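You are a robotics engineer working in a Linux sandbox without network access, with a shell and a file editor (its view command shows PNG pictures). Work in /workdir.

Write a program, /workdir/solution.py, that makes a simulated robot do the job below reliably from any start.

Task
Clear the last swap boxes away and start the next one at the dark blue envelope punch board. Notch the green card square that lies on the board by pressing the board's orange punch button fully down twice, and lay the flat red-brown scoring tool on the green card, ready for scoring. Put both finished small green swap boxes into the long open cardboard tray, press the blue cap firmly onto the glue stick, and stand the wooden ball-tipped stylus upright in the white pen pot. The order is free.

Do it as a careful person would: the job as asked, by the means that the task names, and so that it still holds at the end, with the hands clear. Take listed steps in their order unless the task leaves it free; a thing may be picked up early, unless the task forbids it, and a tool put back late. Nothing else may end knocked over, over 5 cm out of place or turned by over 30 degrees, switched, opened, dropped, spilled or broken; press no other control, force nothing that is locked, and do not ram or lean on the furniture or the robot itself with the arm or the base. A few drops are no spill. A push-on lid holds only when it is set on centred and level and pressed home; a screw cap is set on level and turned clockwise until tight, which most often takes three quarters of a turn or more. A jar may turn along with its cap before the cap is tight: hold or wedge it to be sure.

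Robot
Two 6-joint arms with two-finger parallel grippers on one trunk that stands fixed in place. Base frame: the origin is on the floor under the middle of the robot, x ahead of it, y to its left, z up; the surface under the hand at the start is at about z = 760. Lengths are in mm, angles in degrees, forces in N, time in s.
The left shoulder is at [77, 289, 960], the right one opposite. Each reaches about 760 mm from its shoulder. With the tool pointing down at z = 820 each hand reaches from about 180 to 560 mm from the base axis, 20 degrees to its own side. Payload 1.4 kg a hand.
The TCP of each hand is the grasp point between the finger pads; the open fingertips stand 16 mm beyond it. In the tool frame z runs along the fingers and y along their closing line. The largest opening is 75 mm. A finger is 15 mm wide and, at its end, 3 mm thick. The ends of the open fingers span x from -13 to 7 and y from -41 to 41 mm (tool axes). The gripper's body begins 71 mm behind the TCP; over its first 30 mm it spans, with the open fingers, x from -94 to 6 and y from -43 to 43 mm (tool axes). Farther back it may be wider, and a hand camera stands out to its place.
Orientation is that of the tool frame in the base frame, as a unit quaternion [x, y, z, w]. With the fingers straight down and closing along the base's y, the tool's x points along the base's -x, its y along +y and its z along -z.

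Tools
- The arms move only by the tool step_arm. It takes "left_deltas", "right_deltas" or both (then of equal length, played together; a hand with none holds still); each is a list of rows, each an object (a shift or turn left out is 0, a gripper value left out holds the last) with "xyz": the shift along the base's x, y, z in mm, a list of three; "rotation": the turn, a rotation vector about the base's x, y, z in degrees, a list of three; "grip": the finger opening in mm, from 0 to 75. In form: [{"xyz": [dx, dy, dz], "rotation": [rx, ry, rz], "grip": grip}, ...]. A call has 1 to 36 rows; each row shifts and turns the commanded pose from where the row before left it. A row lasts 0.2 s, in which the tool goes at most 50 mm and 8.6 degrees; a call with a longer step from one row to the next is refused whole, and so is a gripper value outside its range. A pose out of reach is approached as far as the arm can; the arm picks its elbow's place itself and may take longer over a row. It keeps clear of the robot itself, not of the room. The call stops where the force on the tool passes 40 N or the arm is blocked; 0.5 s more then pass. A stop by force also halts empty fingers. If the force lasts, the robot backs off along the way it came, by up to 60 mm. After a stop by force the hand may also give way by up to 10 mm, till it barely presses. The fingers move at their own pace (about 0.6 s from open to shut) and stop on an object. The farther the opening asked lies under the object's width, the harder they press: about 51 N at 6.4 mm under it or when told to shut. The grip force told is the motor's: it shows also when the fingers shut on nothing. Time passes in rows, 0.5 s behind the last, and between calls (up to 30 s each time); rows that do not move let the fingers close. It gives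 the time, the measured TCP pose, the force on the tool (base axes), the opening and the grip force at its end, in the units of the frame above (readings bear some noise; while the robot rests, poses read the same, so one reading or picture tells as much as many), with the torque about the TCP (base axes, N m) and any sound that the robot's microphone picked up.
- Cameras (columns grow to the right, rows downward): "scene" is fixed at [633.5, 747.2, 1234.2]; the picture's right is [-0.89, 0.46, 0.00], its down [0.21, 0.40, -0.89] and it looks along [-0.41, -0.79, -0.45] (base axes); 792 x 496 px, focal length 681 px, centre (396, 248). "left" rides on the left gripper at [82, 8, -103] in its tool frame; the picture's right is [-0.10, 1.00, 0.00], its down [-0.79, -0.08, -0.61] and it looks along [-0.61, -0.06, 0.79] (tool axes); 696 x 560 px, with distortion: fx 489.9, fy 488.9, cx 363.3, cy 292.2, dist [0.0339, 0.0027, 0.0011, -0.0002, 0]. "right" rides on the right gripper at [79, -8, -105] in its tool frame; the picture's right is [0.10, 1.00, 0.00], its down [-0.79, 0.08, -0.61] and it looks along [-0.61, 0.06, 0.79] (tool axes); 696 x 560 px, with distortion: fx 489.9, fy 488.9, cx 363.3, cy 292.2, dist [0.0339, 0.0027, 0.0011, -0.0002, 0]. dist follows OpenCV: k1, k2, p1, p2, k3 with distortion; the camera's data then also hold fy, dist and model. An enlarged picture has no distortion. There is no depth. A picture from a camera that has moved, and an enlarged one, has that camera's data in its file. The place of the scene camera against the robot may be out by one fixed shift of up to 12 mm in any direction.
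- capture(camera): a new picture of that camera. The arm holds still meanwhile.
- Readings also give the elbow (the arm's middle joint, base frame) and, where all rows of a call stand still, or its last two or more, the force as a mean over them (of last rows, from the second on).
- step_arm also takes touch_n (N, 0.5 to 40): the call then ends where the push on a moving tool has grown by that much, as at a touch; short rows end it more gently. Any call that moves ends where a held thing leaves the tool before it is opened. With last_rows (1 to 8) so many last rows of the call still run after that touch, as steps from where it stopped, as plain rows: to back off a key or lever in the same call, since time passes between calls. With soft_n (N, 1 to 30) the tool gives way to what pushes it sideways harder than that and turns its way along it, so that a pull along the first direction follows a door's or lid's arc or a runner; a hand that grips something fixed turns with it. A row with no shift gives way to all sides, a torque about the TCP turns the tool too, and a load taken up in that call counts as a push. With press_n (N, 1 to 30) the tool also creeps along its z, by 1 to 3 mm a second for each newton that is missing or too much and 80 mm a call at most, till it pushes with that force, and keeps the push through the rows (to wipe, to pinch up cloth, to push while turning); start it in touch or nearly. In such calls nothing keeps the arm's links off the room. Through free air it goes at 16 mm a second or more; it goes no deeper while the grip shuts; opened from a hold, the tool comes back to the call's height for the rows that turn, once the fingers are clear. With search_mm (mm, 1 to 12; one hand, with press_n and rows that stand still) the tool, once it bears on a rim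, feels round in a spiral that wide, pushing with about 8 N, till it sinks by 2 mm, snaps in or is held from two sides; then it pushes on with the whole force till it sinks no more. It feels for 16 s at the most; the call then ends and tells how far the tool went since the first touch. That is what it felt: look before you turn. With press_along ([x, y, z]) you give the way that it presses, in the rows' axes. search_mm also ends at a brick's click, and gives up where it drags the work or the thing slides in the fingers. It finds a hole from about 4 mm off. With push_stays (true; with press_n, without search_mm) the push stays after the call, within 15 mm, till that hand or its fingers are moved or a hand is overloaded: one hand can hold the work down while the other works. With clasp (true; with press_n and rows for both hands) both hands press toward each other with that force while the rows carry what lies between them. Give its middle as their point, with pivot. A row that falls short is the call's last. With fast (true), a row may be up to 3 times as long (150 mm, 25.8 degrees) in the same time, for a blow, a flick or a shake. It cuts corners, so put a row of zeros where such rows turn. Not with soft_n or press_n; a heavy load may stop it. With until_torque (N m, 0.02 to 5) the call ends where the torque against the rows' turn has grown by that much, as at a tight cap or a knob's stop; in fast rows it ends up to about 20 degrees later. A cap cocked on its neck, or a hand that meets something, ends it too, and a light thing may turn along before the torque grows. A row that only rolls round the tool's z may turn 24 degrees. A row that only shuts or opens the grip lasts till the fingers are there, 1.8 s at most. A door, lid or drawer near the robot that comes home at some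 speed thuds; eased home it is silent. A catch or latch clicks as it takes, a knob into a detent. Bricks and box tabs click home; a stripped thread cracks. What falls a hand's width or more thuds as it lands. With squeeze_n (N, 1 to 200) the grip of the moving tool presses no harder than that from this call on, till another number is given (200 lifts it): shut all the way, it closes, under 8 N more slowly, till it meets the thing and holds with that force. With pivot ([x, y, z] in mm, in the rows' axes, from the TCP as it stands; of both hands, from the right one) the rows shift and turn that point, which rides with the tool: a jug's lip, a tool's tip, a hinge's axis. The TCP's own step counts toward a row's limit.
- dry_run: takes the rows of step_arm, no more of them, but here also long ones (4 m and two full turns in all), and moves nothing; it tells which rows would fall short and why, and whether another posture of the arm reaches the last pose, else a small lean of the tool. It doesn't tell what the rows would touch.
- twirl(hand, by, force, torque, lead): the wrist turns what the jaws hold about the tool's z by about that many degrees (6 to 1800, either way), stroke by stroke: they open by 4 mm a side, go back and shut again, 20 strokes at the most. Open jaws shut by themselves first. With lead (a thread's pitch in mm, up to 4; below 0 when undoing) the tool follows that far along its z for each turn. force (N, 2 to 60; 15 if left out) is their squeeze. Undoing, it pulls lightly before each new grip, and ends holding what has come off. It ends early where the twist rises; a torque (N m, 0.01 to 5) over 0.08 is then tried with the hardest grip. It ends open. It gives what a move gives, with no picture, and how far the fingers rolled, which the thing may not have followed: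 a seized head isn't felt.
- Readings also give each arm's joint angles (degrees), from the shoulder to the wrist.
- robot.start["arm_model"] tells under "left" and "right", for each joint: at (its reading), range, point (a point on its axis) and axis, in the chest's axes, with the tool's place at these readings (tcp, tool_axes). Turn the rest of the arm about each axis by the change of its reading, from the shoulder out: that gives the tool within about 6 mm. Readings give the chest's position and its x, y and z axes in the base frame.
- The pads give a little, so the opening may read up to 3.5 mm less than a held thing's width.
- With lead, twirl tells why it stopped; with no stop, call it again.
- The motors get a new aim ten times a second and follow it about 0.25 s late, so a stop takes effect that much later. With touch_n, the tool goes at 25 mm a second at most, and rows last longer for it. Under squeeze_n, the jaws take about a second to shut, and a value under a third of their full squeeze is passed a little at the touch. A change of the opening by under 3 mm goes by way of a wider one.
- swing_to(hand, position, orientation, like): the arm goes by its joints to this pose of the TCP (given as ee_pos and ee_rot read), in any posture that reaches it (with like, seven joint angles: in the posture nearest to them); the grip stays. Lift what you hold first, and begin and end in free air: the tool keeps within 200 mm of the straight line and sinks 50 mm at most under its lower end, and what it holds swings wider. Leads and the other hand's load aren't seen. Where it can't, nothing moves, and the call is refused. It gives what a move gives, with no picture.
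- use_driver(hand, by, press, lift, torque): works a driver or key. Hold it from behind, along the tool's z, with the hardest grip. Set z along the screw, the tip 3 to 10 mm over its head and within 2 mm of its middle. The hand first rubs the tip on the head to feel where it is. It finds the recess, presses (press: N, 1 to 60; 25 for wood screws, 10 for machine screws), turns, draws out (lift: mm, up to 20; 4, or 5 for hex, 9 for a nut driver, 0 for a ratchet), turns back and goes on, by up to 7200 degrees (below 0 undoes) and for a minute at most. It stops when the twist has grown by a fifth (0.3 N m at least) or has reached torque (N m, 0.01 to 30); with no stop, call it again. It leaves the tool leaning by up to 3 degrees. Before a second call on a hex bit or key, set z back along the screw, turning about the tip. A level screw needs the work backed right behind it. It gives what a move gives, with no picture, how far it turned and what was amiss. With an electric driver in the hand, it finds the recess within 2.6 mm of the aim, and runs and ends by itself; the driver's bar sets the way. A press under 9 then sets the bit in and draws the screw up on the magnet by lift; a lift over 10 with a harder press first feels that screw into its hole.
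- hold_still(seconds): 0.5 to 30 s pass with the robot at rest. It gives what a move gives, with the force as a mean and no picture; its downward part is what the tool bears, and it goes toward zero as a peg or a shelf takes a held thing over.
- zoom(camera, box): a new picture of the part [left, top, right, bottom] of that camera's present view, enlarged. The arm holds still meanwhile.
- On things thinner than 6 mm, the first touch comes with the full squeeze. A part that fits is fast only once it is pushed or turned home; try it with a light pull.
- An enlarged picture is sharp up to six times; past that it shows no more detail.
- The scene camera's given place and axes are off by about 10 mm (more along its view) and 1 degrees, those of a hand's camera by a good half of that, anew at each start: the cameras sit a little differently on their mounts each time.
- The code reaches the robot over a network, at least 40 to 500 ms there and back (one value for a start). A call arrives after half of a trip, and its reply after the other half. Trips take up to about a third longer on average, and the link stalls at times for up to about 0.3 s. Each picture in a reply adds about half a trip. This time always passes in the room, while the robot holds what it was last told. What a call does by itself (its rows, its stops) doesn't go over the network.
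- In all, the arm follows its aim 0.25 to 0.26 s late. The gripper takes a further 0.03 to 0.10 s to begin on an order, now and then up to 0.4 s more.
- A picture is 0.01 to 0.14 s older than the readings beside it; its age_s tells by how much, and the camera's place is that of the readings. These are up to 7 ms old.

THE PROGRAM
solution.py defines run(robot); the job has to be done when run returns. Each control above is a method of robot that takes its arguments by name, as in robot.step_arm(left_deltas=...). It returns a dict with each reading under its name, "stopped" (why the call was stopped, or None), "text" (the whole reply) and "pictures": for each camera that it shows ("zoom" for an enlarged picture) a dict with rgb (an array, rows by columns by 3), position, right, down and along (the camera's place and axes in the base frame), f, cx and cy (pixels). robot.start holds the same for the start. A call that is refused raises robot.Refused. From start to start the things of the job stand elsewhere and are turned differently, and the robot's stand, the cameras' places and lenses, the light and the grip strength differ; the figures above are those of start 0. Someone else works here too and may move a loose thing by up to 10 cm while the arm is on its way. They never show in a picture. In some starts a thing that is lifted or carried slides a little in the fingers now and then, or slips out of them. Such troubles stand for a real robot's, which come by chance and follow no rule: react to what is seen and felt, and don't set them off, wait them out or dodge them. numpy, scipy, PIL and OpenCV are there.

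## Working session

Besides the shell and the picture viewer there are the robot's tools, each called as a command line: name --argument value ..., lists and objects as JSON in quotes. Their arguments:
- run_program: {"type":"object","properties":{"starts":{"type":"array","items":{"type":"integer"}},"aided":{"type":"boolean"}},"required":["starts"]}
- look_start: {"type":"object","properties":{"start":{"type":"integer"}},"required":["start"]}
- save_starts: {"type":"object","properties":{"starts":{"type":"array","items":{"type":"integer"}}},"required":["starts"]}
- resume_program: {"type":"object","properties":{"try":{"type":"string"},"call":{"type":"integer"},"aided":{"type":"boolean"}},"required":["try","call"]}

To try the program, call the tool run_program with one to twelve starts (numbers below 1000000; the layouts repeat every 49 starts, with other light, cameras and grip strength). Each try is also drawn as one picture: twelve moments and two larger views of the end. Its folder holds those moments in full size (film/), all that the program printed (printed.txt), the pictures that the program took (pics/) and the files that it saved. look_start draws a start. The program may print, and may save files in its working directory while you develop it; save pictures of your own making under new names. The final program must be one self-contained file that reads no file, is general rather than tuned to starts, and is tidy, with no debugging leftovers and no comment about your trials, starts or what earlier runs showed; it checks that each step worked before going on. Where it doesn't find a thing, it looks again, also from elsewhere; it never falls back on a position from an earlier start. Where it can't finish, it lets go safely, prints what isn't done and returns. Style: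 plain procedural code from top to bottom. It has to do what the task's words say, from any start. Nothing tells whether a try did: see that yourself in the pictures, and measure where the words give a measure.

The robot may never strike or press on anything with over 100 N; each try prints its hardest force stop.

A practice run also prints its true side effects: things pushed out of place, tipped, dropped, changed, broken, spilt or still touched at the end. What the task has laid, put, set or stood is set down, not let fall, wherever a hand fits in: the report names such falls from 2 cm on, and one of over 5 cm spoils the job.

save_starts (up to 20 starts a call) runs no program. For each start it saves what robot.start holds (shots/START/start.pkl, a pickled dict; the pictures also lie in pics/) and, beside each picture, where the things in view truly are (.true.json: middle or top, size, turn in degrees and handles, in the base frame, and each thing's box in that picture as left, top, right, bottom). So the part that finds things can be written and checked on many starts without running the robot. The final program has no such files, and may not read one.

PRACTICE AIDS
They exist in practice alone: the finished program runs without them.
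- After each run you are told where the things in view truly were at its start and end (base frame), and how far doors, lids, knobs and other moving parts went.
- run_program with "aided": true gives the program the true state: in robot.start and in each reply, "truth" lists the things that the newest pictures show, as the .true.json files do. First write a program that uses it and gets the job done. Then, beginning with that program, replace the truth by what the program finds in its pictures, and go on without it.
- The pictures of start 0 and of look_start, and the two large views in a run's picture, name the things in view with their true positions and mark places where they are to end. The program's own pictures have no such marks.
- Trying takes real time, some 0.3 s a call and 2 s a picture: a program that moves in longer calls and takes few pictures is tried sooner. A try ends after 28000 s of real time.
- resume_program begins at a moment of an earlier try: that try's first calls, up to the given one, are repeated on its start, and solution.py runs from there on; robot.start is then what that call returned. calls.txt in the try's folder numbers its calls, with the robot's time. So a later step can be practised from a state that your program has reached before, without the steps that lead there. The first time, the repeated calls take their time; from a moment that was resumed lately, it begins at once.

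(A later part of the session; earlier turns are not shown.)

run_program --starts '[39,40,41,42,43,44,45,46,47,48]'

```text
start 39: the program ran to its end; ended at 483 s after 290 calls; force stops 1, the hardest at 40 N; side effects: none; picture: runs/062_start39/film.png
truly, at the start (base frame, mm): orange punch button middle [449.0, 100.0, 787.0], slid to -0.0 (shut 0.0, open 8.0); swap box middle [599.0, 265.0, 773.0], turned -90.0 degrees; cardboard tray top [343.0, 373.0, 764.0], turned 166.0 degrees; swap box middle [599.0, 175.0, 773.0], turned -90.0 degrees; glue stick middle [599.0, 65.0, 804.0], turned -90.0 degrees; scoring tool middle [379.0, -162.0, 763.0], turned -50.0 degrees; card square middle [385.0, 100.0, 768.0]; ball stylus middle [417.0, -293.0, 764.0], turned 102.0 degrees; pen pot top [490.0, -95.0, 764.0], turned -90.0 degrees; envelope punch board middle [391.0, 99.0, 771.0], turned -90.0 degrees; cardboard tray middle [343.0, 373.0, 774.0], turned 166.0 degrees; pen pot middle [490.0, -95.0, 809.0], turned -90.0 degrees; glue stick cap middle [600.0, -20.0, 778.0], turned -90.0 degrees; card square middle [604.0, 436.0, 763.0]; grid paper pad middle [699.0, 85.0, 762.0], turned -86.0 degrees; circle punch lever middle [597.0, -226.0, 802.0], turned to -0.0 degrees (shut 0.0, open 7.0)
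truly, at the end (base frame, mm): orange punch button middle [450.0, 100.0, 787.0], slid to -0.0 (shut 0.0, open 8.0); swap box middle [388.0, 360.0, 773.0], turned -83.0 degrees; cardboard tray top [343.0, 373.0, 764.0], turned 166.0 degrees; swap box middle [299.0, 381.0, 773.0], turned -123.0 degrees; glue stick middle [599.0, 65.0, 804.0], turned -90.0 degrees; scoring tool middle [380.0, 99.0, 771.0], turned 60.0 degrees; card square middle [385.0, 100.0, 768.0]; ball stylus middle [515.0, -82.0, 817.0], turned -159.0 degrees; pen pot top [495.0, -93.0, 764.0], turned -90.0 degrees; cardboard tray middle [343.0, 373.0, 774.0], turned 166.0 degrees; envelope punch board middle [391.0, 99.0, 771.0], turned -90.0 degrees; pen pot middle [495.0, -93.0, 809.0], turned -90.0 degrees; circle punch lever middle [597.0, -226.0, 802.0], turned to -0.0 degrees (shut 0.0, open 7.0); heart punch lever middle [604.0, -335.0, 803.0], turned to -0.0 degrees (shut 0.0, open 7.0); glue stick cap middle [599.0, 65.0, 838.0], turned -90.0 degrees; circle punch middle [603.0, -225.0, 775.0], turned -86.0 degrees
truly, parts that move: orange punch button slides from 0 (shut) to 8 (open) mm: -0 at the start, -0 to 8 on the way, -0 at the end; circle punch lever turns from 0 (shut) to 7 (open) degrees: -0 at the start, -0 to -0 on the way, -0 at the end; heart punch lever turns from 0 (shut) to 7 (open) degrees: -0 at the start, -0 to -0 on the way, -0 at the end; flower embosser lever turns from 0 (shut) to 7 (open) degrees: -0 at the start, -0 to -0 on the way, -0 at the end; kitchen scale tare button slides from 0 (shut) to 2 (open) mm: -0 at the start, -0 to -0 on the way, -0 at the end

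start 40: the program ran to its end; ended at 518 s after 322 calls; force stops 0; side effects: none; picture: runs/062_start40/film.png
truly, at the start (base frame, mm): orange punch button middle [399.0, 50.0, 787.0], slid to -0.0 (shut 0.0, open 8.0); swap box middle [549.0, 215.0, 773.0], turned -90.0 degrees; swap box middle [549.0, 125.0, 773.0], turned -90.0 degrees; glue stick middle [549.0, 15.0, 804.0], turned -90.0 degrees; scoring tool middle [276.0, -155.0, 763.0], turned -64.0 degrees; card square middle [335.0, 50.0, 768.0]; ball stylus middle [448.0, -258.0, 764.0], turned -92.0 degrees; pen pot top [440.0, -145.0, 764.0], turned -90.0 degrees; envelope punch board middle [341.0, 49.0, 771.0], turned -90.0 degrees; pen pot middle [440.0, -145.0, 809.0], turned -90.0 degrees; cardboard tray middle [312.0, 323.0, 774.0], turned 8.0 degrees; circle punch lever middle [547.0, -276.0, 802.0], turned to -0.0 degrees (shut 0.0, open 7.0); glue stick cap middle [550.0, -70.0, 778.0], turned -90.0 degrees; circle punch middle [553.0, -275.0, 775.0], turned -86.0 degrees; grid paper pad middle [649.0, 35.0, 762.0], turned -86.0 degrees; heart punch lever middle [554.0, -385.0, 803.0], turned to -0.0 degrees (shut 0.0, open 7.0)
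truly, at the end (base frame, mm): orange punch button middle [400.0, 50.0, 787.0], slid to -0.0 (shut 0.0, open 8.0); swap box middle [356.0, 329.0, 773.0], turned -171.0 degrees; swap box middle [268.0, 315.0, 773.0], turned -172.0 degrees; glue stick middle [549.0, 15.0, 804.0], turned -91.0 degrees; scoring tool middle [331.0, 49.0, 771.0], turned -62.0 degrees; card square middle [335.0, 50.0, 768.0]; ball stylus middle [462.0, -135.0, 817.0], turned 21.0 degrees; pen pot top [441.0, -143.0, 764.0], turned -89.0 degrees; cardboard tray middle [312.0, 323.0, 774.0], turned 8.0 degrees; pen pot middle [441.0, -143.0, 809.0], turned -89.0 degrees; envelope punch board middle [341.0, 49.0, 771.0], turned -90.0 degrees; circle punch lever middle [547.0, -276.0, 802.0], turned to -0.0 degrees (shut 0.0, open 7.0); circle punch middle [553.0, -275.0, 775.0], turned -86.0 degrees; heart punch lever middle [554.0, -385.0, 803.0], turned to -0.0 degrees (shut 0.0, open 7.0); glue stick cap middle [549.0, 15.0, 838.0], turned -86.0 degrees; card square middle [554.0, 386.0, 763.0]
truly, parts that move: orange punch button slides from 0 (shut) to 8 (open) mm: -0 at the start, -0 to 8 on the way, -0 at the end; circle punch lever turns from 0 (shut) to 7 (open) degrees: -0 at the start, -0 to -0 on the way, -0 at the end; heart punch lever turns from 0 (shut) to 7 (open) degrees: -0 at the start, -0 to -0 on the way, -0 at the end; flower embosser lever turns from 0 (shut) to 7 (open) degrees: -0 at the start, -0 to -0 on the way, -0 at the end; kitchen scale tare button slides from 0 (shut) to 2 (open) mm: -0 at the start, -0 to -0 on the way, -0 at the end; green ink pad lid turns from 0 (shut) to 180 (open) degrees: -0 at the start, -0 to -0 on the way, -0 at the end

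start 41: the program ran to its end; ended at 607 s after 391 calls; force stops 1, the hardest at 43 N; side effects: none; picture: runs/062_start41/film.png
truly, at the start (base frame, mm): orange punch button middle [399.0, 100.0, 787.0], slid to -0.0 (shut 0.0, open 8.0); swap box middle [549.0, 265.0, 773.0], turned -90.0 degrees; cardboard tray top [381.0, 441.0, 764.0], turned 86.0 degrees; swap box middle [549.0, 175.0, 773.0], turned -90.0 degrees; glue stick middle [549.0, 65.0, 804.0], turned -90.0 degrees; scoring tool middle [303.0, -156.0, 763.0], turned -165.0 degrees; card square middle [335.0, 100.0, 768.0]; ball stylus middle [371.0, -321.0, 764.0], turned -48.0 degrees; pen pot top [440.0, -95.0, 764.0], turned -90.0 degrees; envelope punch board middle [341.0, 99.0, 771.0], turned -90.0 degrees; pen pot middle [440.0, -95.0, 809.0], turned -90.0 degrees; cardboard tray middle [381.0, 441.0, 774.0], turned 86.0 degrees; circle punch lever middle [547.0, -226.0, 802.0], turned to -0.0 degrees (shut 0.0, open 7.0); glue stick cap middle [550.0, -20.0, 778.0], turned -90.0 degrees; circle punch middle [553.0, -225.0, 775.0], turned -86.0 degrees; heart punch lever middle [554.0, -335.0, 803.0], turned to -0.0 degrees (shut 0.0, open 7.0)
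truly, at the end (base frame, mm): orange punch button middle [399.0, 100.0, 787.0], slid to -0.0 (shut 0.0, open 8.0); swap box middle [385.0, 486.0, 773.0], turned -33.0 degrees; cardboard tray top [383.0, 442.0, 764.0], turned 86.0 degrees; swap box middle [381.0, 401.0, 773.0], turned -44.0 degrees; glue stick middle [550.0, 64.0, 804.0], turned -89.0 degrees; scoring tool middle [330.0, 97.0, 771.0], turned -118.0 degrees; card square middle [335.0, 99.0, 768.0]; ball stylus middle [460.0, -83.0, 817.0], turned 27.0 degrees; pen pot top [441.0, -95.0, 764.0], turned -91.0 degrees; envelope punch board middle [341.0, 99.0, 771.0], turned -90.0 degrees; pen pot middle [441.0, -95.0, 809.0], turned -91.0 degrees; circle punch lever middle [547.0, -226.0, 802.0], turned to -0.0 degrees (shut 0.0, open 7.0); cardboard tray middle [383.0, 442.0, 774.0], turned 86.0 degrees; heart punch lever middle [554.0, -335.0, 803.0], turned to -0.0 degrees (shut 0.0, open 7.0); glue stick cap middle [550.0, 64.0, 838.0], turned -83.0 degrees; circle punch middle [553.0, -225.0, 775.0], turned -86.0 degrees
truly, parts that move: orange punch button slides from 0 (shut) to 8 (open) mm: -0 at the start, -0 to 8 on the way, -0 at the end; circle punch lever turns from 0 (shut) to 7 (open) degrees: -0 at the start, -0 to -0 on the way, -0 at the end; heart punch lever turns from 0 (shut) to 7 (open) degrees: -0 at the start, -0 to -0 on the way, -0 at the end; flower embosser lever turns from 0 (shut) to 7 (open) degrees: -0 at the start, -0 to -0 on the way, -0 at the end; kitchen scale tare button slides from 0 (shut) to 2 (open) mm: -0 at the start, -0 to -0 on the way, -0 at the end
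move thing: the second box met something on its way down
move thing: stopped in row 5 (right hand): the held thing left the tool; the commanded pose is now the measured one

start 42: the program ran to its end; ended at 643 s after 395 calls; force stops 0; side effects: none; picture: runs/062_start42/film.png
truly, at the start (base frame, mm): orange punch button middle [399.0, 50.0, 787.0], slid to -0.0 (shut 0.0, open 8.0); swap box middle [549.0, 215.0, 773.0], turned -90.0 degrees; cardboard tray top [328.0, 398.0, 764.0], turned -33.0 degrees; swap box middle [549.0, 125.0, 773.0], turned -90.0 degrees; glue stick middle [549.0, 15.0, 804.0], turned -90.0 degrees; scoring tool middle [246.0, -183.0, 763.0], turned -120.0 degrees; card square middle [335.0, 50.0, 768.0]; ball stylus middle [383.0, -259.0, 764.0], turned -148.0 degrees; pen pot top [440.0, -145.0, 764.0], turned -90.0 degrees; pen pot middle [440.0, -145.0, 809.0], turned -90.0 degrees; envelope punch board middle [341.0, 49.0, 771.0], turned -90.0 degrees; circle punch lever middle [547.0, -276.0, 802.0], turned to -0.0 degrees (shut 0.0, open 7.0); glue stick cap middle [550.0, -70.0, 778.0], turned -90.0 degrees; cardboard tray middle [328.0, 398.0, 774.0], turned -33.0 degrees; circle punch middle [553.0, -275.0, 775.0], turned -86.0 degrees; heart punch lever middle [554.0, -385.0, 803.0], turned to -0.0 degrees (shut 0.0, open 7.0)
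truly, at the end (base frame, mm): orange punch button middle [400.0, 50.0, 787.0], slid to -0.0 (shut 0.0, open 8.0); swap box middle [370.0, 372.0, 773.0], turned 176.0 degrees; cardboard tray top [332.0, 399.0, 764.0], turned -33.0 degrees; swap box middle [304.0, 421.0, 773.0], turned -14.0 degrees; glue stick middle [549.0, 15.0, 804.0], turned -90.0 degrees; scoring tool middle [333.0, 52.0, 771.0], turned -101.0 degrees; card square middle [335.0, 50.0, 768.0]; ball stylus middle [453.0, -166.0, 817.0], turned 117.0 degrees; pen pot top [440.0, -146.0, 764.0], turned -90.0 degrees; pen pot middle [440.0, -146.0, 809.0], turned -90.0 degrees; cardboard tray middle [332.0, 399.0, 774.0], turned -33.0 degrees; envelope punch board middle [341.0, 49.0, 771.0], turned -90.0 degrees; circle punch lever middle [547.0, -276.0, 802.0], turned to -0.0 degrees (shut 0.0, open 7.0); circle punch middle [553.0, -275.0, 775.0], turned -86.0 degrees; heart punch lever middle [554.0, -385.0, 803.0], turned to -0.0 degrees (shut 0.0, open 7.0); glue stick cap middle [549.0, 15.0, 838.0], turned -90.0 degrees
truly, parts that move: orange punch button slides from 0 (shut) to 8 (open) mm: -0 at the start, -0 to 8 on the way, -0 at the end; circle punch lever turns from 0 (shut) to 7 (open) degrees: -0 at the start, -0 to -0 on the way, -0 at the end; heart punch lever turns from 0 (shut) to 7 (open) degrees: -0 at the start, -0 to -0 on the way, -0 at the end; flower embosser lever turns from 0 (shut) to 7 (open) degrees: -0 at the start, -0 to -0 on the way, -0 at the end; kitchen scale tare button slides from 0 (shut) to 2 (open) mm: -0 at the start, -0 to -0 on the way, -0 at the end
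Not done: a swap box is not in the tray

start 43: the program ran to its end; ended at 450 s after 283 calls; force stops 0; side effects: none; picture: runs/062_start43/film.png
truly, at the start (base frame, mm): orange punch button middle [449.0, 0.0, 787.0], slid to -0.0 (shut 0.0, open 8.0); swap box middle [599.0, 165.0, 773.0], turned -90.0 degrees; cardboard tray top [407.0, 352.0, 764.0], turned 64.0 degrees; swap box middle [599.0, 75.0, 773.0], turned -90.0 degrees; glue stick middle [599.0, -35.0, 804.0], turned -90.0 degrees; scoring tool middle [294.0, -202.0, 763.0], turned 10.0 degrees; card square middle [385.0, 0.0, 768.0]; ball stylus middle [396.0, -260.0, 764.0], turned -122.0 degrees; pen pot top [490.0, -195.0, 764.0], turned -90.0 degrees; pen pot middle [490.0, -195.0, 809.0], turned -90.0 degrees; envelope punch board middle [391.0, -1.0, 771.0], turned -90.0 degrees; glue stick cap middle [600.0, -120.0, 778.0], turned -90.0 degrees; circle punch lever middle [597.0, -326.0, 802.0], turned to -0.0 degrees (shut 0.0, open 7.0); circle punch middle [604.0, -325.0, 775.0], turned -86.0 degrees; heart punch lever middle [604.0, -434.0, 803.0], turned to -0.0 degrees (shut 0.0, open 7.0); heart punch middle [609.0, -435.0, 775.0], turned -95.0 degrees
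truly, at the end (base frame, mm): orange punch button middle [450.0, 0.0, 787.0], slid to -0.0 (shut 0.0, open 8.0); swap box middle [429.0, 391.0, 773.0], turned -77.0 degrees; cardboard tray top [408.0, 352.0, 764.0], turned 64.0 degrees; swap box middle [388.0, 311.0, 773.0], turned -56.0 degrees; glue stick middle [600.0, -35.0, 804.0], turned -90.0 degrees; scoring tool middle [383.0, 2.0, 771.0], turned 72.0 degrees; card square middle [385.0, 0.0, 768.0]; ball stylus middle [513.0, -188.0, 817.0], turned 20.0 degrees; pen pot top [492.0, -195.0, 764.0], turned -90.0 degrees; pen pot middle [492.0, -195.0, 809.0], turned -90.0 degrees; cardboard tray middle [408.0, 352.0, 774.0], turned 64.0 degrees; envelope punch board middle [391.0, -1.0, 771.0], turned -90.0 degrees; circle punch lever middle [597.0, -326.0, 802.0], turned to -0.0 degrees (shut 0.0, open 7.0); glue stick cap middle [600.0, -35.0, 838.0], turned -48.0 degrees; card square middle [604.0, 336.0, 763.0]; heart punch lever middle [604.0, -434.0, 803.0], turned to -0.0 degrees (shut 0.0, open 7.0)
truly, parts that move: orange punch button slides from 0 (shut) to 8 (open) mm: -0 at the start, -0 to 8 on the way, -0 at the end; circle punch lever turns from 0 (shut) to 7 (open) degrees: -0 at the start, -0 to -0 on the way, -0 at the end; heart punch lever turns from 0 (shut) to 7 (open) degrees: -0 at the start, -0 to -0 on the way, -0 at the end; kitchen scale tare button slides from 0 (shut) to 2 (open) mm: -0 at the start, -0 to -0 on the way, -0 at the end; green ink pad lid turns from 0 (shut) to 180 (open) degrees: -0 at the start, -0 to -0 on the way, -0 at the end; flower embosser lever turns from 0 (shut) to 7 (open) degrees: -0 at the start, -0 to -0 on the way, -0 at the end

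start 44: the program ran to its end; ended at 796 s after 493 calls; force stops 0; side effects: none; picture: runs/062_start44/film.png
truly, at the start (base frame, mm): orange punch button middle [399.0, 0.0, 787.0], slid to -0.0 (shut 0.0, open 8.0); swap box middle [549.0, 165.0, 773.0], turned -90.0 degrees; cardboard tray top [291.0, 271.0, 764.0], turned 108.0 degrees; swap box middle [549.0, 75.0, 773.0], turned -90.0 degrees; glue stick middle [549.0, -35.0, 804.0], turned -90.0 degrees; scoring tool middle [220.0, -137.0, 763.0], turned 91.0 degrees; card square middle [335.0, 0.0, 768.0]; ball stylus middle [369.0, -308.0, 764.0], turned -20.0 degrees; pen pot top [361.0, -219.0, 764.0], turned 87.0 degrees; pen pot middle [361.0, -219.0, 809.0], turned 87.0 degrees; envelope punch board middle [341.0, -1.0, 771.0], turned -90.0 degrees; cardboard tray middle [291.0, 271.0, 774.0], turned 108.0 degrees; glue stick cap middle [550.0, -120.0, 778.0], turned -90.0 degrees; circle punch lever middle [547.0, -326.0, 802.0], turned to -0.0 degrees (shut 0.0, open 7.0); circle punch middle [553.0, -325.0, 775.0], turned -86.0 degrees; heart punch lever middle [554.0, -435.0, 803.0], turned to -0.0 degrees (shut 0.0, open 7.0)
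truly, at the end (base frame, mm): orange punch button middle [402.0, 2.0, 787.0], slid to -0.0 (shut 0.0, open 8.0); swap box middle [279.0, 313.0, 773.0], turned -172.0 degrees; swap box middle [308.0, 227.0, 773.0], turned -121.0 degrees; glue stick middle [550.0, -35.0, 804.0], turned -90.0 degrees; scoring tool middle [333.0, -1.0, 771.0], turned -60.0 degrees; card square middle [338.0, 1.0, 768.0]; ball stylus middle [376.0, -244.0, 817.0], turned 121.0 degrees; pen pot top [363.0, -224.0, 764.0], turned 86.0 degrees; pen pot middle [363.0, -224.0, 809.0], turned 86.0 degrees; cardboard tray middle [291.0, 271.0, 774.0], turned 108.0 degrees; circle punch lever middle [547.0, -326.0, 802.0], turned to -0.0 degrees (shut 0.0, open 7.0); envelope punch board middle [343.0, 0.0, 771.0], turned -89.0 degrees; glue stick cap middle [550.0, -35.0, 838.0], turned -71.0 degrees; circle punch middle [553.0, -325.0, 775.0], turned -86.0 degrees; card square middle [554.0, 336.0, 763.0]; heart punch lever middle [554.0, -435.0, 803.0], turned to -0.0 degrees (shut 0.0, open 7.0)
truly, parts that move: orange punch button slides from 0 (shut) to 8 (open) mm: -0 at the start, -0 to 8 on the way, -0 at the end; circle punch lever turns from 0 (shut) to 7 (open) degrees: -0 at the start, -0 to -0 on the way, -0 at the end; heart punch lever turns from 0 (shut) to 7 (open) degrees: -0 at the start, -0 to -0 on the way, -0 at the end; flower embosser lever turns from 0 (shut) to 7 (open) degrees: -0 at the start, -0 to -0 on the way, -0 at the end; kitchen scale tare button slides from 0 (shut) to 2 (open) mm: -0 at the start, -0 to -0 on the way, -0 at the end; green ink pad lid turns from 0 (shut) to 180 (open) degrees: -0 at the start, -0 to -0 on the way, -0 at the end
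move thing: the fingers met something on their way down to the tool
move thing: the fingers met something on their way down to the tool
move thing: stopped in row 2 (right hand): the held thing left the tool; the commanded pose is now the measured one
move thing: the fingers met something on their way down to the tool
move thing: the fingers missed the tool
move thing: the fingers missed the tool
move thing: the fingers missed the tool
move thing: the fingers missed the tool
move thing: the fingers missed the tool

start 45: the program ran to its end; ended at 464 s after 276 calls; force stops 1, the hardest at 40 N; side effects: none; picture: runs/062_start45/film.png
truly, at the start (base frame, mm): orange punch button middle [449.0, 50.0, 787.0], slid to -0.0 (shut 0.0, open 8.0); swap box middle [599.0, 215.0, 773.0], turned -90.0 degrees; cardboard tray top [376.0, 393.0, 764.0], turned 147.0 degrees; swap box middle [599.0, 125.0, 773.0], turned -90.0 degrees; glue stick middle [599.0, 15.0, 804.0], turned -90.0 degrees; scoring tool middle [324.0, -165.0, 763.0], turned 138.0 degrees; card square middle [385.0, 50.0, 768.0]; ball stylus middle [403.0, -288.0, 764.0], turned -61.0 degrees; pen pot top [453.0, -159.0, 764.0], turned -110.0 degrees; envelope punch board middle [391.0, 49.0, 771.0], turned -90.0 degrees; pen pot middle [453.0, -159.0, 809.0], turned -110.0 degrees; cardboard tray middle [376.0, 393.0, 774.0], turned 147.0 degrees; glue stick cap middle [600.0, -70.0, 778.0], turned -90.0 degrees; card square middle [604.0, 386.0, 763.0]; circle punch lever middle [597.0, -276.0, 802.0], turned to -0.0 degrees (shut 0.0, open 7.0); circle punch middle [603.0, -275.0, 775.0], turned -86.0 degrees
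truly, at the end (base frame, mm): orange punch button middle [450.0, 50.0, 787.0], slid to -0.0 (shut 0.0, open 8.0); swap box middle [409.0, 365.0, 773.0], turned -74.0 degrees; cardboard tray top [377.0, 393.0, 764.0], turned 147.0 degrees; swap box middle [337.0, 415.0, 773.0], turned -84.0 degrees; glue stick middle [600.0, 15.0, 804.0], turned -90.0 degrees; scoring tool middle [381.0, 49.0, 771.0], turned -122.0 degrees; card square middle [385.0, 50.0, 768.0]; ball stylus middle [478.0, -150.0, 817.0], turned -166.0 degrees; pen pot top [456.0, -158.0, 764.0], turned -110.0 degrees; pen pot middle [456.0, -158.0, 809.0], turned -110.0 degrees; cardboard tray middle [377.0, 393.0, 774.0], turned 147.0 degrees; envelope punch board middle [391.0, 49.0, 771.0], turned -90.0 degrees; circle punch lever middle [597.0, -276.0, 802.0], turned to -0.0 degrees (shut 0.0, open 7.0); circle punch middle [603.0, -275.0, 775.0], turned -86.0 degrees; heart punch lever middle [604.0, -385.0, 803.0], turned to -0.0 degrees (shut 0.0, open 7.0); glue stick cap middle [600.0, 15.0, 838.0], turned -60.0 degrees
truly, parts that move: orange punch button slides from 0 (shut) to 8 (open) mm: -0 at the start, -0 to 8 on the way, -0 at the end; circle punch lever turns from 0 (shut) to 7 (open) degrees: -0 at the start, -0 to -0 on the way, -0 at the end; heart punch lever turns from 0 (shut) to 7 (open) degrees: -0 at the start, -0 to -0 on the way, -0 at the end; green ink pad lid turns from 0 (shut) to 180 (open) degrees: -0 at the start, -0 to -0 on the way, -0 at the end; flower embosser lever turns from 0 (shut) to 7 (open) degrees: -0 at the start, -0 to -0 on the way, -0 at the end; kitchen scale tare button slides from 0 (shut) to 2 (open) mm: -0 at the start, -0 to -0 on the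 way, -0 at the end

start 46: the program ran to its end; ended at 476 s after 270 calls; force stops 0; side effects: none; picture: runs/062_start46/film.png
truly, at the start (base frame, mm): orange punch button middle [349.0, 50.0, 787.0], slid to -0.0 (shut 0.0, open 8.0); swap box middle [499.0, 215.0, 773.0], turned -90.0 degrees; cardboard tray top [328.0, 409.0, 764.0], turned -109.0 degrees; swap box middle [499.0, 125.0, 773.0], turned -90.0 degrees; glue stick middle [499.0, 15.0, 804.0], turned -90.0 degrees; scoring tool middle [265.0, -213.0, 763.0], turned -5.0 degrees; card square middle [285.0, 50.0, 768.0]; ball stylus middle [283.0, -301.0, 764.0], turned -131.0 degrees; pen pot top [390.0, -145.0, 764.0], turned -90.0 degrees; pen pot middle [390.0, -145.0, 809.0], turned -90.0 degrees; envelope punch board middle [291.0, 49.0, 771.0], turned -90.0 degrees; glue stick cap middle [500.0, -70.0, 778.0], turned -90.0 degrees; circle punch lever middle [497.0, -276.0, 802.0], turned to -0.0 degrees (shut 0.0, open 7.0); circle punch middle [503.0, -275.0, 775.0], turned -86.0 degrees; cardboard tray middle [328.0, 409.0, 774.0], turned -109.0 degrees; grid paper pad middle [599.0, 35.0, 762.0], turned -86.0 degrees
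truly, at the end (base frame, mm): orange punch button middle [350.0, 50.0, 787.0], slid to -0.0 (shut 0.0, open 8.0); swap box middle [341.0, 450.0, 773.0], turned -50.0 degrees; cardboard tray top [328.0, 409.0, 764.0], turned -109.0 degrees; swap box middle [312.0, 366.0, 773.0], turned -160.0 degrees; glue stick middle [500.0, 15.0, 804.0], turned -90.0 degrees; scoring tool middle [282.0, 48.0, 771.0], turned 59.0 degrees; card square middle [285.0, 50.0, 768.0]; ball stylus middle [395.0, -139.0, 806.0], turned -160.0 degrees; pen pot top [397.0, -143.0, 764.0], turned -90.0 degrees; pen pot middle [397.0, -143.0, 809.0], turned -90.0 degrees; circle punch lever middle [497.0, -276.0, 802.0], turned to -0.0 degrees (shut 0.0, open 7.0); cardboard tray middle [328.0, 409.0, 774.0], turned -109.0 degrees; envelope punch board middle [291.0, 49.0, 771.0], turned -90.0 degrees; circle punch middle [503.0, -275.0, 775.0], turned -86.0 degrees; heart punch lever middle [504.0, -385.0, 803.0], turned to -0.0 degrees (shut 0.0, open 7.0); glue stick cap middle [500.0, 15.0, 838.0], turned -90.0 degrees
truly, parts that move: orange punch button slides from 0 (shut) to 8 (open) mm: -0 at the start, -0 to 8 on the way, -0 at the end; circle punch lever turns from 0 (shut) to 7 (open) degrees: -0 at the start, -0 to -0 on the way, -0 at the end; flower embosser lever turns from 0 (shut) to 7 (open) degrees: -0 at the start, -0 to -0 on the way, -0 at the end; heart punch lever turns from 0 (shut) to 7 (open) degrees: -0 at the start, -0 to -0 on the way, -0 at the end; kitchen scale tare button slides from 0 (shut) to 2 (open) mm: -0 at the start, -0 to -0 on the way, -0 at the end

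start 47: the program ran to its end; ended at 490 s after 302 calls; force stops 0; side effects: none; picture: runs/062_start47/film.png
truly, at the start (base frame, mm): orange punch button middle [399.0, 100.0, 787.0], slid to -0.0 (shut 0.0, open 8.0); swap box middle [549.0, 265.0, 773.0], turned -90.0 degrees; cardboard tray top [303.0, 358.0, 764.0], turned -146.0 degrees; swap box middle [549.0, 175.0, 773.0], turned -90.0 degrees; glue stick middle [549.0, 65.0, 804.0], turned -90.0 degrees; scoring tool middle [316.0, -199.0, 763.0], turned 53.0 degrees; card square middle [335.0, 100.0, 768.0]; ball stylus middle [428.0, -299.0, 764.0], turned -3.0 degrees; pen pot top [440.0, -95.0, 764.0], turned -90.0 degrees; envelope punch board middle [341.0, 99.0, 771.0], turned -90.0 degrees; pen pot middle [440.0, -95.0, 809.0], turned -90.0 degrees; cardboard tray middle [303.0, 358.0, 774.0], turned -146.0 degrees; circle punch lever middle [547.0, -226.0, 802.0], turned to -0.0 degrees (shut 0.0, open 7.0); glue stick cap middle [550.0, -20.0, 778.0], turned -90.0 degrees; circle punch middle [553.0, -225.0, 775.0], turned -86.0 degrees; heart punch lever middle [554.0, -335.0, 803.0], turned to -0.0 degrees (shut 0.0, open 7.0)
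truly, at the end (base frame, mm): orange punch button middle [400.0, 100.0, 787.0], slid to -0.0 (shut 0.0, open 8.0); swap box middle [336.0, 382.0, 773.0], turned -166.0 degrees; cardboard tray top [303.0, 358.0, 764.0], turned -146.0 degrees; swap box middle [259.0, 333.0, 773.0], turned -166.0 degrees; glue stick middle [549.0, 66.0, 804.0], turned -90.0 degrees; scoring tool middle [332.0, 101.0, 771.0], turned 58.0 degrees; card square middle [335.0, 100.0, 768.0]; ball stylus middle [458.0, -111.0, 817.0], turned 140.0 degrees; pen pot top [441.0, -96.0, 764.0], turned -90.0 degrees; cardboard tray middle [303.0, 358.0, 774.0], turned -146.0 degrees; envelope punch board middle [341.0, 99.0, 771.0], turned -90.0 degrees; pen pot middle [441.0, -96.0, 809.0], turned -90.0 degrees; circle punch lever middle [547.0, -226.0, 802.0], turned to -0.0 degrees (shut 0.0, open 7.0); heart punch lever middle [554.0, -335.0, 803.0], turned to -0.0 degrees (shut 0.0, open 7.0); glue stick cap middle [549.0, 66.0, 838.0], turned -90.0 degrees; circle punch middle [553.0, -225.0, 775.0], turned -86.0 degrees
truly, parts that move: orange punch button slides from 0 (shut) to 8 (open) mm: -0 at the start, -0 to 8 on the way, -0 at the end; circle punch lever turns from 0 (shut) to 7 (open) degrees: -0 at the start, -0 to -0 on the way, -0 at the end; heart punch lever turns from 0 (shut) to 7 (open) degrees: -0 at the start, -0 to -0 on the way, -0 at the end; flower embosser lever turns from 0 (shut) to 7 (open) degrees: -0 at the start, -0 to -0 on the way, -0 at the end; kitchen scale tare button slides from 0 (shut) to 2 (open) mm: -0 at the start, -0 to -0 on the way, -0 at the end; green ink pad lid turns from 0 (shut) to 180 (open) degrees: -0 at the start, -0 to -0 on the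 way, -0 at the end

start 48: the program ran to its end; ended at 483 s after 301 calls; force stops 0; side effects: none; picture: runs/062_start48/film.png
truly, at the start (base frame, mm): orange punch button middle [399.0, 50.0, 787.0], slid to -0.0 (shut 0.0, open 8.0); swap box middle [549.0, 215.0, 773.0], turned -90.0 degrees; swap box middle [549.0, 125.0, 773.0], turned -90.0 degrees; glue stick middle [549.0, 15.0, 804.0], turned -90.0 degrees; scoring tool middle [302.0, -243.0, 763.0], turned 132.0 degrees; card square middle [335.0, 50.0, 768.0]; ball stylus middle [433.0, -352.0, 764.0], turned 109.0 degrees; pen pot top [440.0, -165.0, 764.0], turned -7.0 degrees; pen pot middle [440.0, -165.0, 809.0], turned -7.0 degrees; envelope punch board middle [341.0, 49.0, 771.0], turned -90.0 degrees; cardboard tray middle [304.0, 334.0, 774.0], turned 159.0 degrees; glue stick cap middle [550.0, -70.0, 778.0], turned -90.0 degrees; circle punch lever middle [547.0, -276.0, 802.0], turned to -0.0 degrees (shut 0.0, open 7.0); circle punch middle [553.0, -275.0, 775.0], turned -86.0 degrees; card square middle [554.0, 386.0, 763.0]; craft mat middle [631.0, 365.0, 761.0], turned -86.0 degrees
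truly, at the end (base frame, mm): orange punch button middle [400.0, 50.0, 787.0], slid to -0.0 (shut 0.0, open 8.0); swap box middle [348.0, 319.0, 773.0], turned -81.0 degrees; swap box middle [261.0, 350.0, 773.0], turned -161.0 degrees; glue stick middle [550.0, 15.0, 804.0], turned -90.0 degrees; scoring tool middle [332.0, 47.0, 771.0], turned -102.0 degrees; card square middle [335.0, 50.0, 768.0]; ball stylus middle [466.0, -157.0, 817.0], turned 24.0 degrees; pen pot top [443.0, -164.0, 764.0], turned -7.0 degrees; cardboard tray middle [305.0, 334.0, 774.0], turned 159.0 degrees; pen pot middle [443.0, -164.0, 809.0], turned -7.0 degrees; envelope punch board middle [341.0, 49.0, 771.0], turned -90.0 degrees; circle punch lever middle [547.0, -276.0, 802.0], turned to -0.0 degrees (shut 0.0, open 7.0); circle punch middle [553.0, -275.0, 775.0], turned -86.0 degrees; heart punch lever middle [554.0, -385.0, 803.0], turned to -0.0 degrees (shut 0.0, open 7.0); glue stick cap middle [550.0, 15.0, 838.0], turned -60.0 degrees; card square middle [554.0, 386.0, 763.0]
truly, parts that move: orange punch button slides from 0 (shut) to 8 (open) mm: -0 at the start, -0 to 8 on the way, -0 at the end; circle punch lever turns from 0 (shut) to 7 (open) degrees: -0 at the start, -0 to -0 on the way, -0 at the end; flower embosser lever turns from 0 (shut) to 7 (open) degrees: -0 at the start, -0 to -0 on the way, -0 at the end; heart punch lever turns from 0 (shut) to 7 (open) degrees: -0 at the start, -0 to -0 on the way, -0 at the end; kitchen scale tare button slides from 0 (shut) to 2 (open) mm: -0 at the start, -0 to -0 on the way, -0 at the end; green ink pad lid turns from 0 (shut) to 180 (open) degrees: -0 at the start, -0 to -0 on the way, -0 at the end
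move thing: the fingers missed the first box
```

View /workdir/runs/062_start46/film.png

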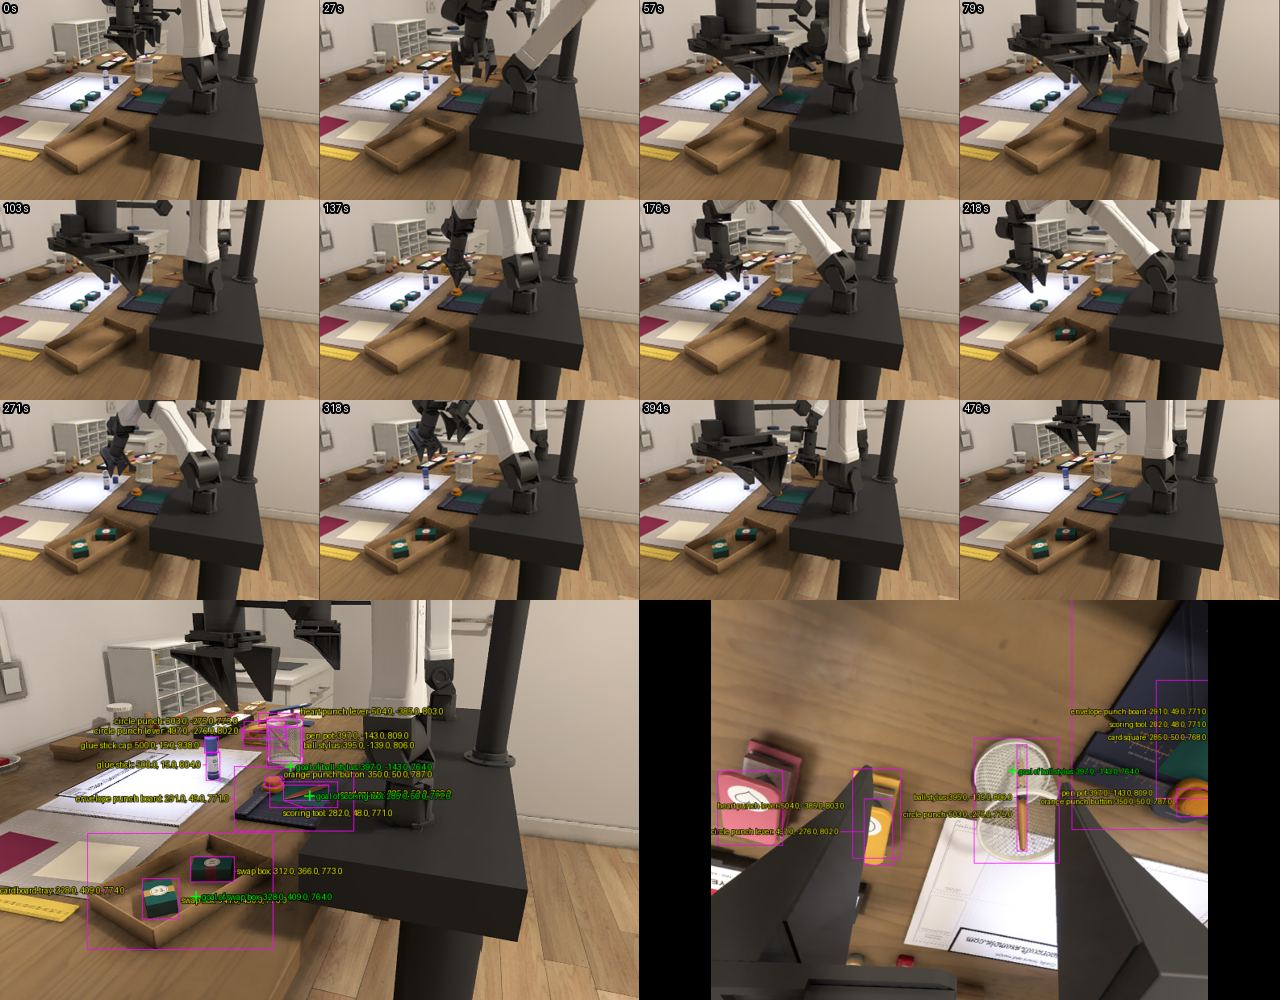

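```bash
cd /workdir; ls runs/062_start46 runs/062_start46/film; ls runs/062_start46/pics | tail -50 | grep png | tr '\n' ' '; head -c 1500 runs/062_start46/calls.txt; cat dev/wrapper.py; cat dev/x_sty.py
```

```text
runs/062_start46:
calls.txt
film
film.png
pics
printed.txt
solution.py

runs/062_start46/film:
00_0s.png
01_27s.png
02_57s.png
03_79s.png
04_103s.png
05_137s.png
06_176s.png
07_218s.png
08_271s.png
09_318s.png
10_394s.png
11_476s.png
174_left.png 189_left.png 193_right.png 195_zoom.png 196_zoom.png 218_left.png 222_right.png 224_right.png 240_right.png 253_right.png 255_right.png 271_right.png 282_right.png 284_right.png 286_right.png 288_right.png 291_right.png 293_right.png 295_right.png 298_left.png 300_left.png 302_left.png 304_left.png 307_left.png 309_left.png 1 4.3 s step_arm
2 7.1 s step_arm
3 7.4 s capture
4 12.2 s step_arm
5 12.5 s capture
6 15.6 s step_arm
7 15.9 s capture
8 19.8 s step_arm
9 20.1 s capture
10 23.8 s step_arm
11 24.0 s capture
12 26.6 s step_arm
13 26.8 s capture
14 30.4 s step_arm
15 30.7 s capture
16 34.4 s step_arm
17 34.6 s capture
18 37.6 s step_arm
19 37.8 s capture
20 43.2 s step_arm
21 48.4 s step_arm
22 48.7 s capture
23 52.9 s step_arm
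24 53.2 s capture
25 57.0 s step_arm
26 57.3 s capture
27 61.4 s step_arm
28 61.7 s capture
29 64.6 s step_arm
30 64.9 s capture
31 68.2 s step_arm
32 68.5 s capture
33 71.8 s step_arm
34 72.0 s capture
35 75.6 s step_arm
36 75.8 s capture
37 78.7 s step_arm
38 79.0 s capture
39 85.3 s step_arm
40 85.6 s capture
41 89.0 s step_arm
42 89.2 s capture
43 91.6 s step_arm
44 91.9 s capture
45 94.3 s step_arm
46 94.6 s capture
47 97.6 s step_arm
48 97.8 s capture
49 100.0 s step_arm
50 100.3 s capture
51 103.0 s step_arm
52 106.5 s step_arm
53 106.8 s capture
54 110.2 s step_arm
55 110.4 s capture
56 112.8 s step_arm
57 113.1 s capture
58 115.5 s step_arm
59 115.7 s capture
60 118.7 s step_arm
61 119.0 s capture
62 121.1 s step_arm
63 121.4 s capture
64 129.7 s step_arm
65 129.9 s capture
66 132.0 s step_arm
67 133.2 s step_arm
68 134.3 s step_arm
69 135.7 s step_arm
70 136.9 s step_arm
71 138.1 s step_arm
72 139.3 s step_arm
73 141.8 s step_arm
74 144.2 s step_arm
75 146.6 s step_arm
76 148.9 s step_arm
77 150.5 s step_arm
78 152.3 s step_arm
79 153.9 s step_arm
80 154.2 s import sys,pickle,traceback; sys.path.insert(0,'/workdir/dev')
import steps,numpy as np
from lib import Log
np.set_printoptions(precision=1,suppress=True,linewidth=200)
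def run(robot):
    rb=Log(robot)
    try:
        job=steps.run(rb)
        pickle.dump((job.arms,np.zeros(3)),open('arms.pkl','wb'))
    except Exception:
        traceback.print_exc(file=sys.stdout)
    finally:
        rb.save()
import sys,pickle,traceback; sys.path.insert(0,'/workdir/dev')
import core,steps,numpy as np
np.set_printoptions(precision=1,suppress=True,linewidth=200)
steps.CHORES={'stylus':steps.CHORES['stylus']}
plain=core.send; state={'after':0}
class Done(Exception): pass
def send(job,arm,rows,**o):
    s=plain(job,arm,rows,**o)
    p,R=core.hand_pose(job,arm)
    held=job.held and job.held.goal=='pot' and p[2]<900 and np.linalg.norm((p-job.things['pot'].place)[:2])<40
    if held: state['after']=2
    elif state['after']: state['after']-=1
    else: return s
    T={}
    for cam in (arm.hand,'scene'):
        for t in job.robot.capture(camera=cam)['truth']:
            if 'centre' in t: T[t['name']]=t
        if 'ball stylus' in T and 'pen pot' in T: break
    if 'ball stylus' in T and 'pen pot' in T:
        st,pot=T['ball stylus'],T['pen pot']
        if 'p0' not in state:
            state['p0']=np.array(pot['centre'])*[1,1,0]; state['R']=core.turn(core.bearing(R[:,2])*core.UP); state['y']=core.bearing(R[:,2])
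            print('X potest',(job.things['pot'].place-state['p0'])@state['R'],file=job.out)
        f=lambda v:(np.array(v)-state['p0'])@state['R']
        print('X',arm.hand[0],'tcp',f(p),'tilt %.1f'%np.degrees(np.arccos(-R[2,2])),'o',job.now[arm.hand+'_opening'],'Fz',job.now[arm.hand+'_wrist_force'][2],'| sty',f(st['centre']),'lean',90-st['tilt'],'yaw %.0f'%core.wrap(st['yaw']-state['y'],180),st['foot_top_z'][0],'| pot',f(pot['centre']),pot['tilt'],file=job.out)
    if not held and not state['after']: raise Done()
    return s
core.send=send
def run(robot):
    try: steps.run(robot)
    except Done: pass
    except Exception: traceback.print_exc(file=sys.stdout)
```

```bash
cd /workdir; for f in core sight steps; do cp dev/$f.py dev/${f}_c11.py; done; cat dev/lib.py | sed -n '/class Log/,$p'; cat dev/load.py; cat dev/t_pot2.py; ls runs/056_start201 runs/052_start30 runs/061_start304; grep -n "def note" -A12 dev/core.py; grep -n "in_the_pot" dev/sight.py dev/steps.py; head -5 dev/steps.py dev/sight.py
```

```text
class Log:
    def __init__(s,robot):
        s.r=robot; s.start=robot.start; s.last=robot.start; s.log=[('start',{},robot.start)]; s.Refused=robot.Refused
    def __getattr__(s,n):
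        def f(**k):
            r=getattr(s.r,n)(**k); s.log.append((n,k,r))
            if 'time' in r: s.last=r
            else: r['readings']={a:b for a,b in s.last.items() if a not in('pictures','truth','arm_model')}
            return r
        return f
    def save(s): pickle.dump(s.log,open('log.pkl','wb'))
def pose(r,h): return np.array(r[h+'_ee_pos']),R.from_quat(r[h+'_ee_rot']).as_matrix()
def rows(dp,rv,step=30,turn=6,grip=None):
    n=int(max(1,np.ceil(np.linalg.norm(dp)/step),np.ceil(np.linalg.norm(rv)/turn)))
    out=[{'xyz':list(map(float,np.array(dp)/n)),'rotation':list(map(float,np.array(rv)/n))} for i in range(n)]
    if grip is not None: out[0]['grip']=grip
    return out
def move(rb,h,p,Rt=None,grip=None,step=30,hold=1,**k):
    p0,R0=pose(rb.last,h)
    rv=np.zeros(3) if Rt is None else R.from_matrix(Rt@R0.T).as_rotvec(degrees=True)
    return rb.step_arm(**{h+'_deltas':rows(np.array(p)-p0,rv,step,grip=grip)+[{}]*hold},**k)
J=[0,1,3,4,5,6]
def fk(m,q,chest=np.array([0,0,960.]),full=False):
    T=np.eye(3); t=np.zeros(3); pts=[]; ax=[]
    for j in J:
        a=np.array(m['axis'][j]); a=a/np.linalg.norm(a); c=np.array(m['point'][j])
        pts.append(T@c+t+chest); ax.append(T@a)
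        Q=R.from_rotvec(a*(q[j]-m['at'][j]),degrees=True).as_matrix()
        t=t+T@(c-Q@c); T=T@Q
    Rt=T@R.from_matrix(np.array(m['tool_axes']).T).as_matrix()
    p=T@np.array(m['tcp'])+t+chest
    return (p,Rt,np.array(pts),np.array(ax)) if full else (p,Rt)
def ik(m,p,Rt,q0):
    q=np.array(q0,float)
    for i in range(30):
        p0,R0,pts,ax=fk(m,q,full=True)
        e=np.r_[p-p0,R.from_matrix(Rt@R0.T).as_rotvec()*200]
        if np.linalg.norm(e)<1e-3: break
        Jm=np.vstack([np.cross(ax,p0-pts).T,ax.T*200])
        q[J]+=np.clip(np.degrees(np.linalg.solve(Jm.T@Jm+np.eye(6),Jm.T@e)),-20,20)
    return q
import sys; sys.path.insert(0,'/workdir/dev')
import core, pickle, glob
from core import *
np.set_printoptions(precision=2,suppress=True,linewidth=200)
def load(run,until=1e9):
    L=pickle.load(open(run+'/log.pkl','rb')); st=L[0][2]
    A={h:make_arm(st,h) for h in HANDS}; V=[]; last=st
    for i,(n,k,r) in enumerate(L):
        if 'time' in r:
            for h in HANDS: A[h].slack=np.clip(A[h].slack+read_joints(r,h)-read_joints(last,h),-BACKLASH,BACKLASH)
            last=r
        if last["time"]>until: break
        for c in r["pictures"]:
            h=k['camera'] if c=='zoom' else c
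            if h in HANDS: v=make_view(r['pictures'][c],A[h],last); v.rd=last; v.call=i; v.zoom=c=='zoom'; v.truth=r.get('truth'); V.append(v)
    return L,A,V
def calibrated(run,most=8):
    L,A,V=load(run)
    S=[[(v,e) for v in V if v.arm.hand==h and v.opening>73 and not v.zoom for e in [card_corners(v)] if e is not None][:most] for h in HANDS]
    S=[s for s in S if s]
    card,res=calibrate(S)
    for v in V: locate_view(v)
    return L,A,V,card,res,S
from vw import *
import re
run=sys.argv[1]; text=open('/workdir/runs/'+run+'/out.txt').read()
pots=[np.array([float(a),float(b),760.]) for a,b in re.findall(r'\n      pot \[ *([-\d.]+) +([-\d.]+)',text)]
tdown=[float(l.split()[0]) for l in text.split('\n') if 'sighted pot' in l]
V=views(run,lambda i,t,r:t>60)
grid=level_grid(36,1.0); rad=np.linalg.norm(grid,axis=-1); out={0:[],1:[]}
for v in V:
    if v.zoom or tdown[0]-1<v.time<tdown[-1]+12: continue
    pos=v.time>tdown[-1]; mouth=pots[-1 if pos else 0]+98*UP
    px=project(v,mouth+grid); d=np.linalg.norm(v.place-mouth); free=cv2.blur(sample(v.free,px),(5,5))>0.99
    if d<min(450,1.55*(v.place-mouth)[2]) and free[rad<30].mean()>0.7:
        w=cv2.blur(sample(v.red-v.blue,px),(5,5))
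        out[pos].append([np.percentile(w[free&(rad<r)],p)-np.median(w[free&(rad<r)]) for r,p in ((30,98),(33,98.5),(35,98.5))])
f=lambda a:' '.join('/'.join('%02.0f'%(100*x) for x in row) for row in a)
print(run,'NEG',f(sorted(out[0],key=lambda r:-r[1])[:3]),len(out[0]),' POS',f(out[1][:7]))
runs/052_start30:
arms.pkl
calls.txt
film
film.png
out.txt
pics
printed.txt
solution.py

runs/056_start201:
arms.pkl
calls.txt
film
film.png
out.txt
pics
printed.txt
solution.py

runs/061_start304:
arms.pkl
calls.txt
film
film.png
log.pkl
out.txt
pics
printed.txt
solution.py
462:def note(job, arm, *more):
463-    p,R=hand_pose(job,arm); n=job.now; h=arm.hand
464-    snd=[l for l in n['text'].split('\n') if l.startswith('heard')]
465-    print('%.0f'%n['time'],h[0],*more,p,'F',np.array(n.get(h+'_mean force',n[h+'_wrist_force'])),'o',n[h+'_opening'],(n['stopped'] or '')[:70],*snd,file=job.out)
466-
467-
468-# ---------------------------------------------------------------- pictures
469-
470-def picture_axes(picture):
471-    return Rotation.from_matrix(np.column_stack([picture["right"], picture["down"], picture["along"]])).as_matrix()
472-
473-
474-def picture_lens(picture):
dev/sight.py:175:def in_the_pot(job, views):
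dev/sight.py:208:    return in_the_pot(job, views) if name == "stylus" and "pot" in known else None
dev/sight.py:267:        if in_the_pot(job, [look_at(job, nearest_arm(job, pot), pot.place + 98 * UP, 280, twist)]):
==> dev/steps.py <==
from itertools import chain, product
from core import *
from sight import *



==> dev/sight.py <==
from core import *

# ---------------------------------------------------------------- finding things in pictures
```

```bash
cd /workdir; cp dev/wrapper.py solution.py; grep -n "note(" dev/steps.py dev/sight.py dev/core.py; sed -n '/^def run/,$p' dev/steps.py; cat dev/build.py
```

```text
dev/steps.py:182:    note(job, arm, "push aside", name, way, score)
dev/steps.py:184:    note(job, arm, "pushed")
dev/steps.py:210:    note(job, arm, "at", name, left)
dev/steps.py:223:    note(job, arm, "shut", name, plan.grip)
dev/steps.py:264:    note(job, plan.arm, "down", left, plan.grip)
dev/steps.py:268:    note(job, plan.arm, "eased")
dev/steps.py:291:    note(job, arm, "side", across[best], far[best], sights[best])
dev/steps.py:346:    note(job, plan.arm, "cap in hand", (cap - place) @ axes, plan.foot, "cap", cap, "stick", stick.place)
dev/steps.py:371:        note(job, arm, "peck", hand_pose(job, arm)[0] - seat)
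dev/steps.py:389:        note(job, arm, "press", force, hand_pose(job, arm)[0] - seat)
dev/steps.py:394:    note(job, arm, "eased", hand_pose(job, arm)[0] - seat)
dev/steps.py:418:    note(job, arm, "on button")
dev/steps.py:423:        note(job, arm, "press", force)
dev/steps.py:489:        note(job, job.busy, "TROUBLE", step.__name__, [a for a in arguments if isinstance(a, str)], trouble)
dev/steps.py:535:    note(job, arm, "calibrated", [len(seen) for seen in views.values()], [(a.offsets, a.mount, a.foot) for a in job.arms.values()])
dev/sight.py:269:    note(job, job.busy, "survey", *["\n      %s %s %.0f %.2f" % (n, t.place, t.yaw, t.score) for n, t in job.things.items()], len(job.clutter))
dev/sight.py:292:    note(job, view.arm, "sighted", name, *((thing.place, thing.place - old.place, "%.0f %.2f" % (wrap(thing.yaw - old.yaw), thing.score)) if thing else ["NO"]))
dev/core.py:462:def note(job, arm, *more):
def run(robot):
    arms = {hand: make_arm(robot.start, hand) for hand in HANDS}
    job = SimpleNamespace(robot=robot, now=robot.start, arms=arms, busy=arms["left"], held=None, things={}, clutter=UNEXPLORED,
                          tried=[], presses=0, capped=False, heard="")
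    job.out = open("out.txt", "w", buffering=1)
    if any(attempt(job, calibrate_arms) for _ in range(3)):
        attempt(job, survey)
        for _ in range(2):
            for name in CHORES:
                work(job, name)
            if attempt(job, survey) and all(is_done(job, name) for name in CHORES):
                break
    for arm in (job.busy, other_arm(job, job.busy)):
        attempt(job, park, arm, -15.0)
    for name, (_, lack) in CHORES.items():
        if not is_done(job, name):
            print("Not done:", lack)
    return job
"""Concatenate core, sight and steps into one tidy file: python dev/build.py OUT"""
import re,sys
core,sight,steps=[open(f'/workdir/dev/{n}.py').read() for n in ('core','sight','steps')]
head=open('/workdir/dev/head.txt').read()
core=core.replace('from types import SimpleNamespace','from itertools import chain, product\nfrom types import SimpleNamespace')
core=re.sub(r'def note\(job, arm, \*more\):\n(    .*\n)+\n\n','',core)
sight=sight.replace('from core import *\n','')
steps=re.sub(r'^from .*\n','',steps,flags=re.M)
text=head+core.rstrip()+'\n\n\n'+sight.strip()+'\n\n\n'+steps.strip()+'\n'
text=''.join(l for l in text.splitlines(True) if not re.match(r"\s*(note\(|print\('cal'|job\.out =|return job$)",l))
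assert 'note(' not in text and 'job.out' not in text
compile(text,'solution.py','exec')
open(sys.argv[1],'w').write(text)
print(len(text.splitlines()),'lines')
```

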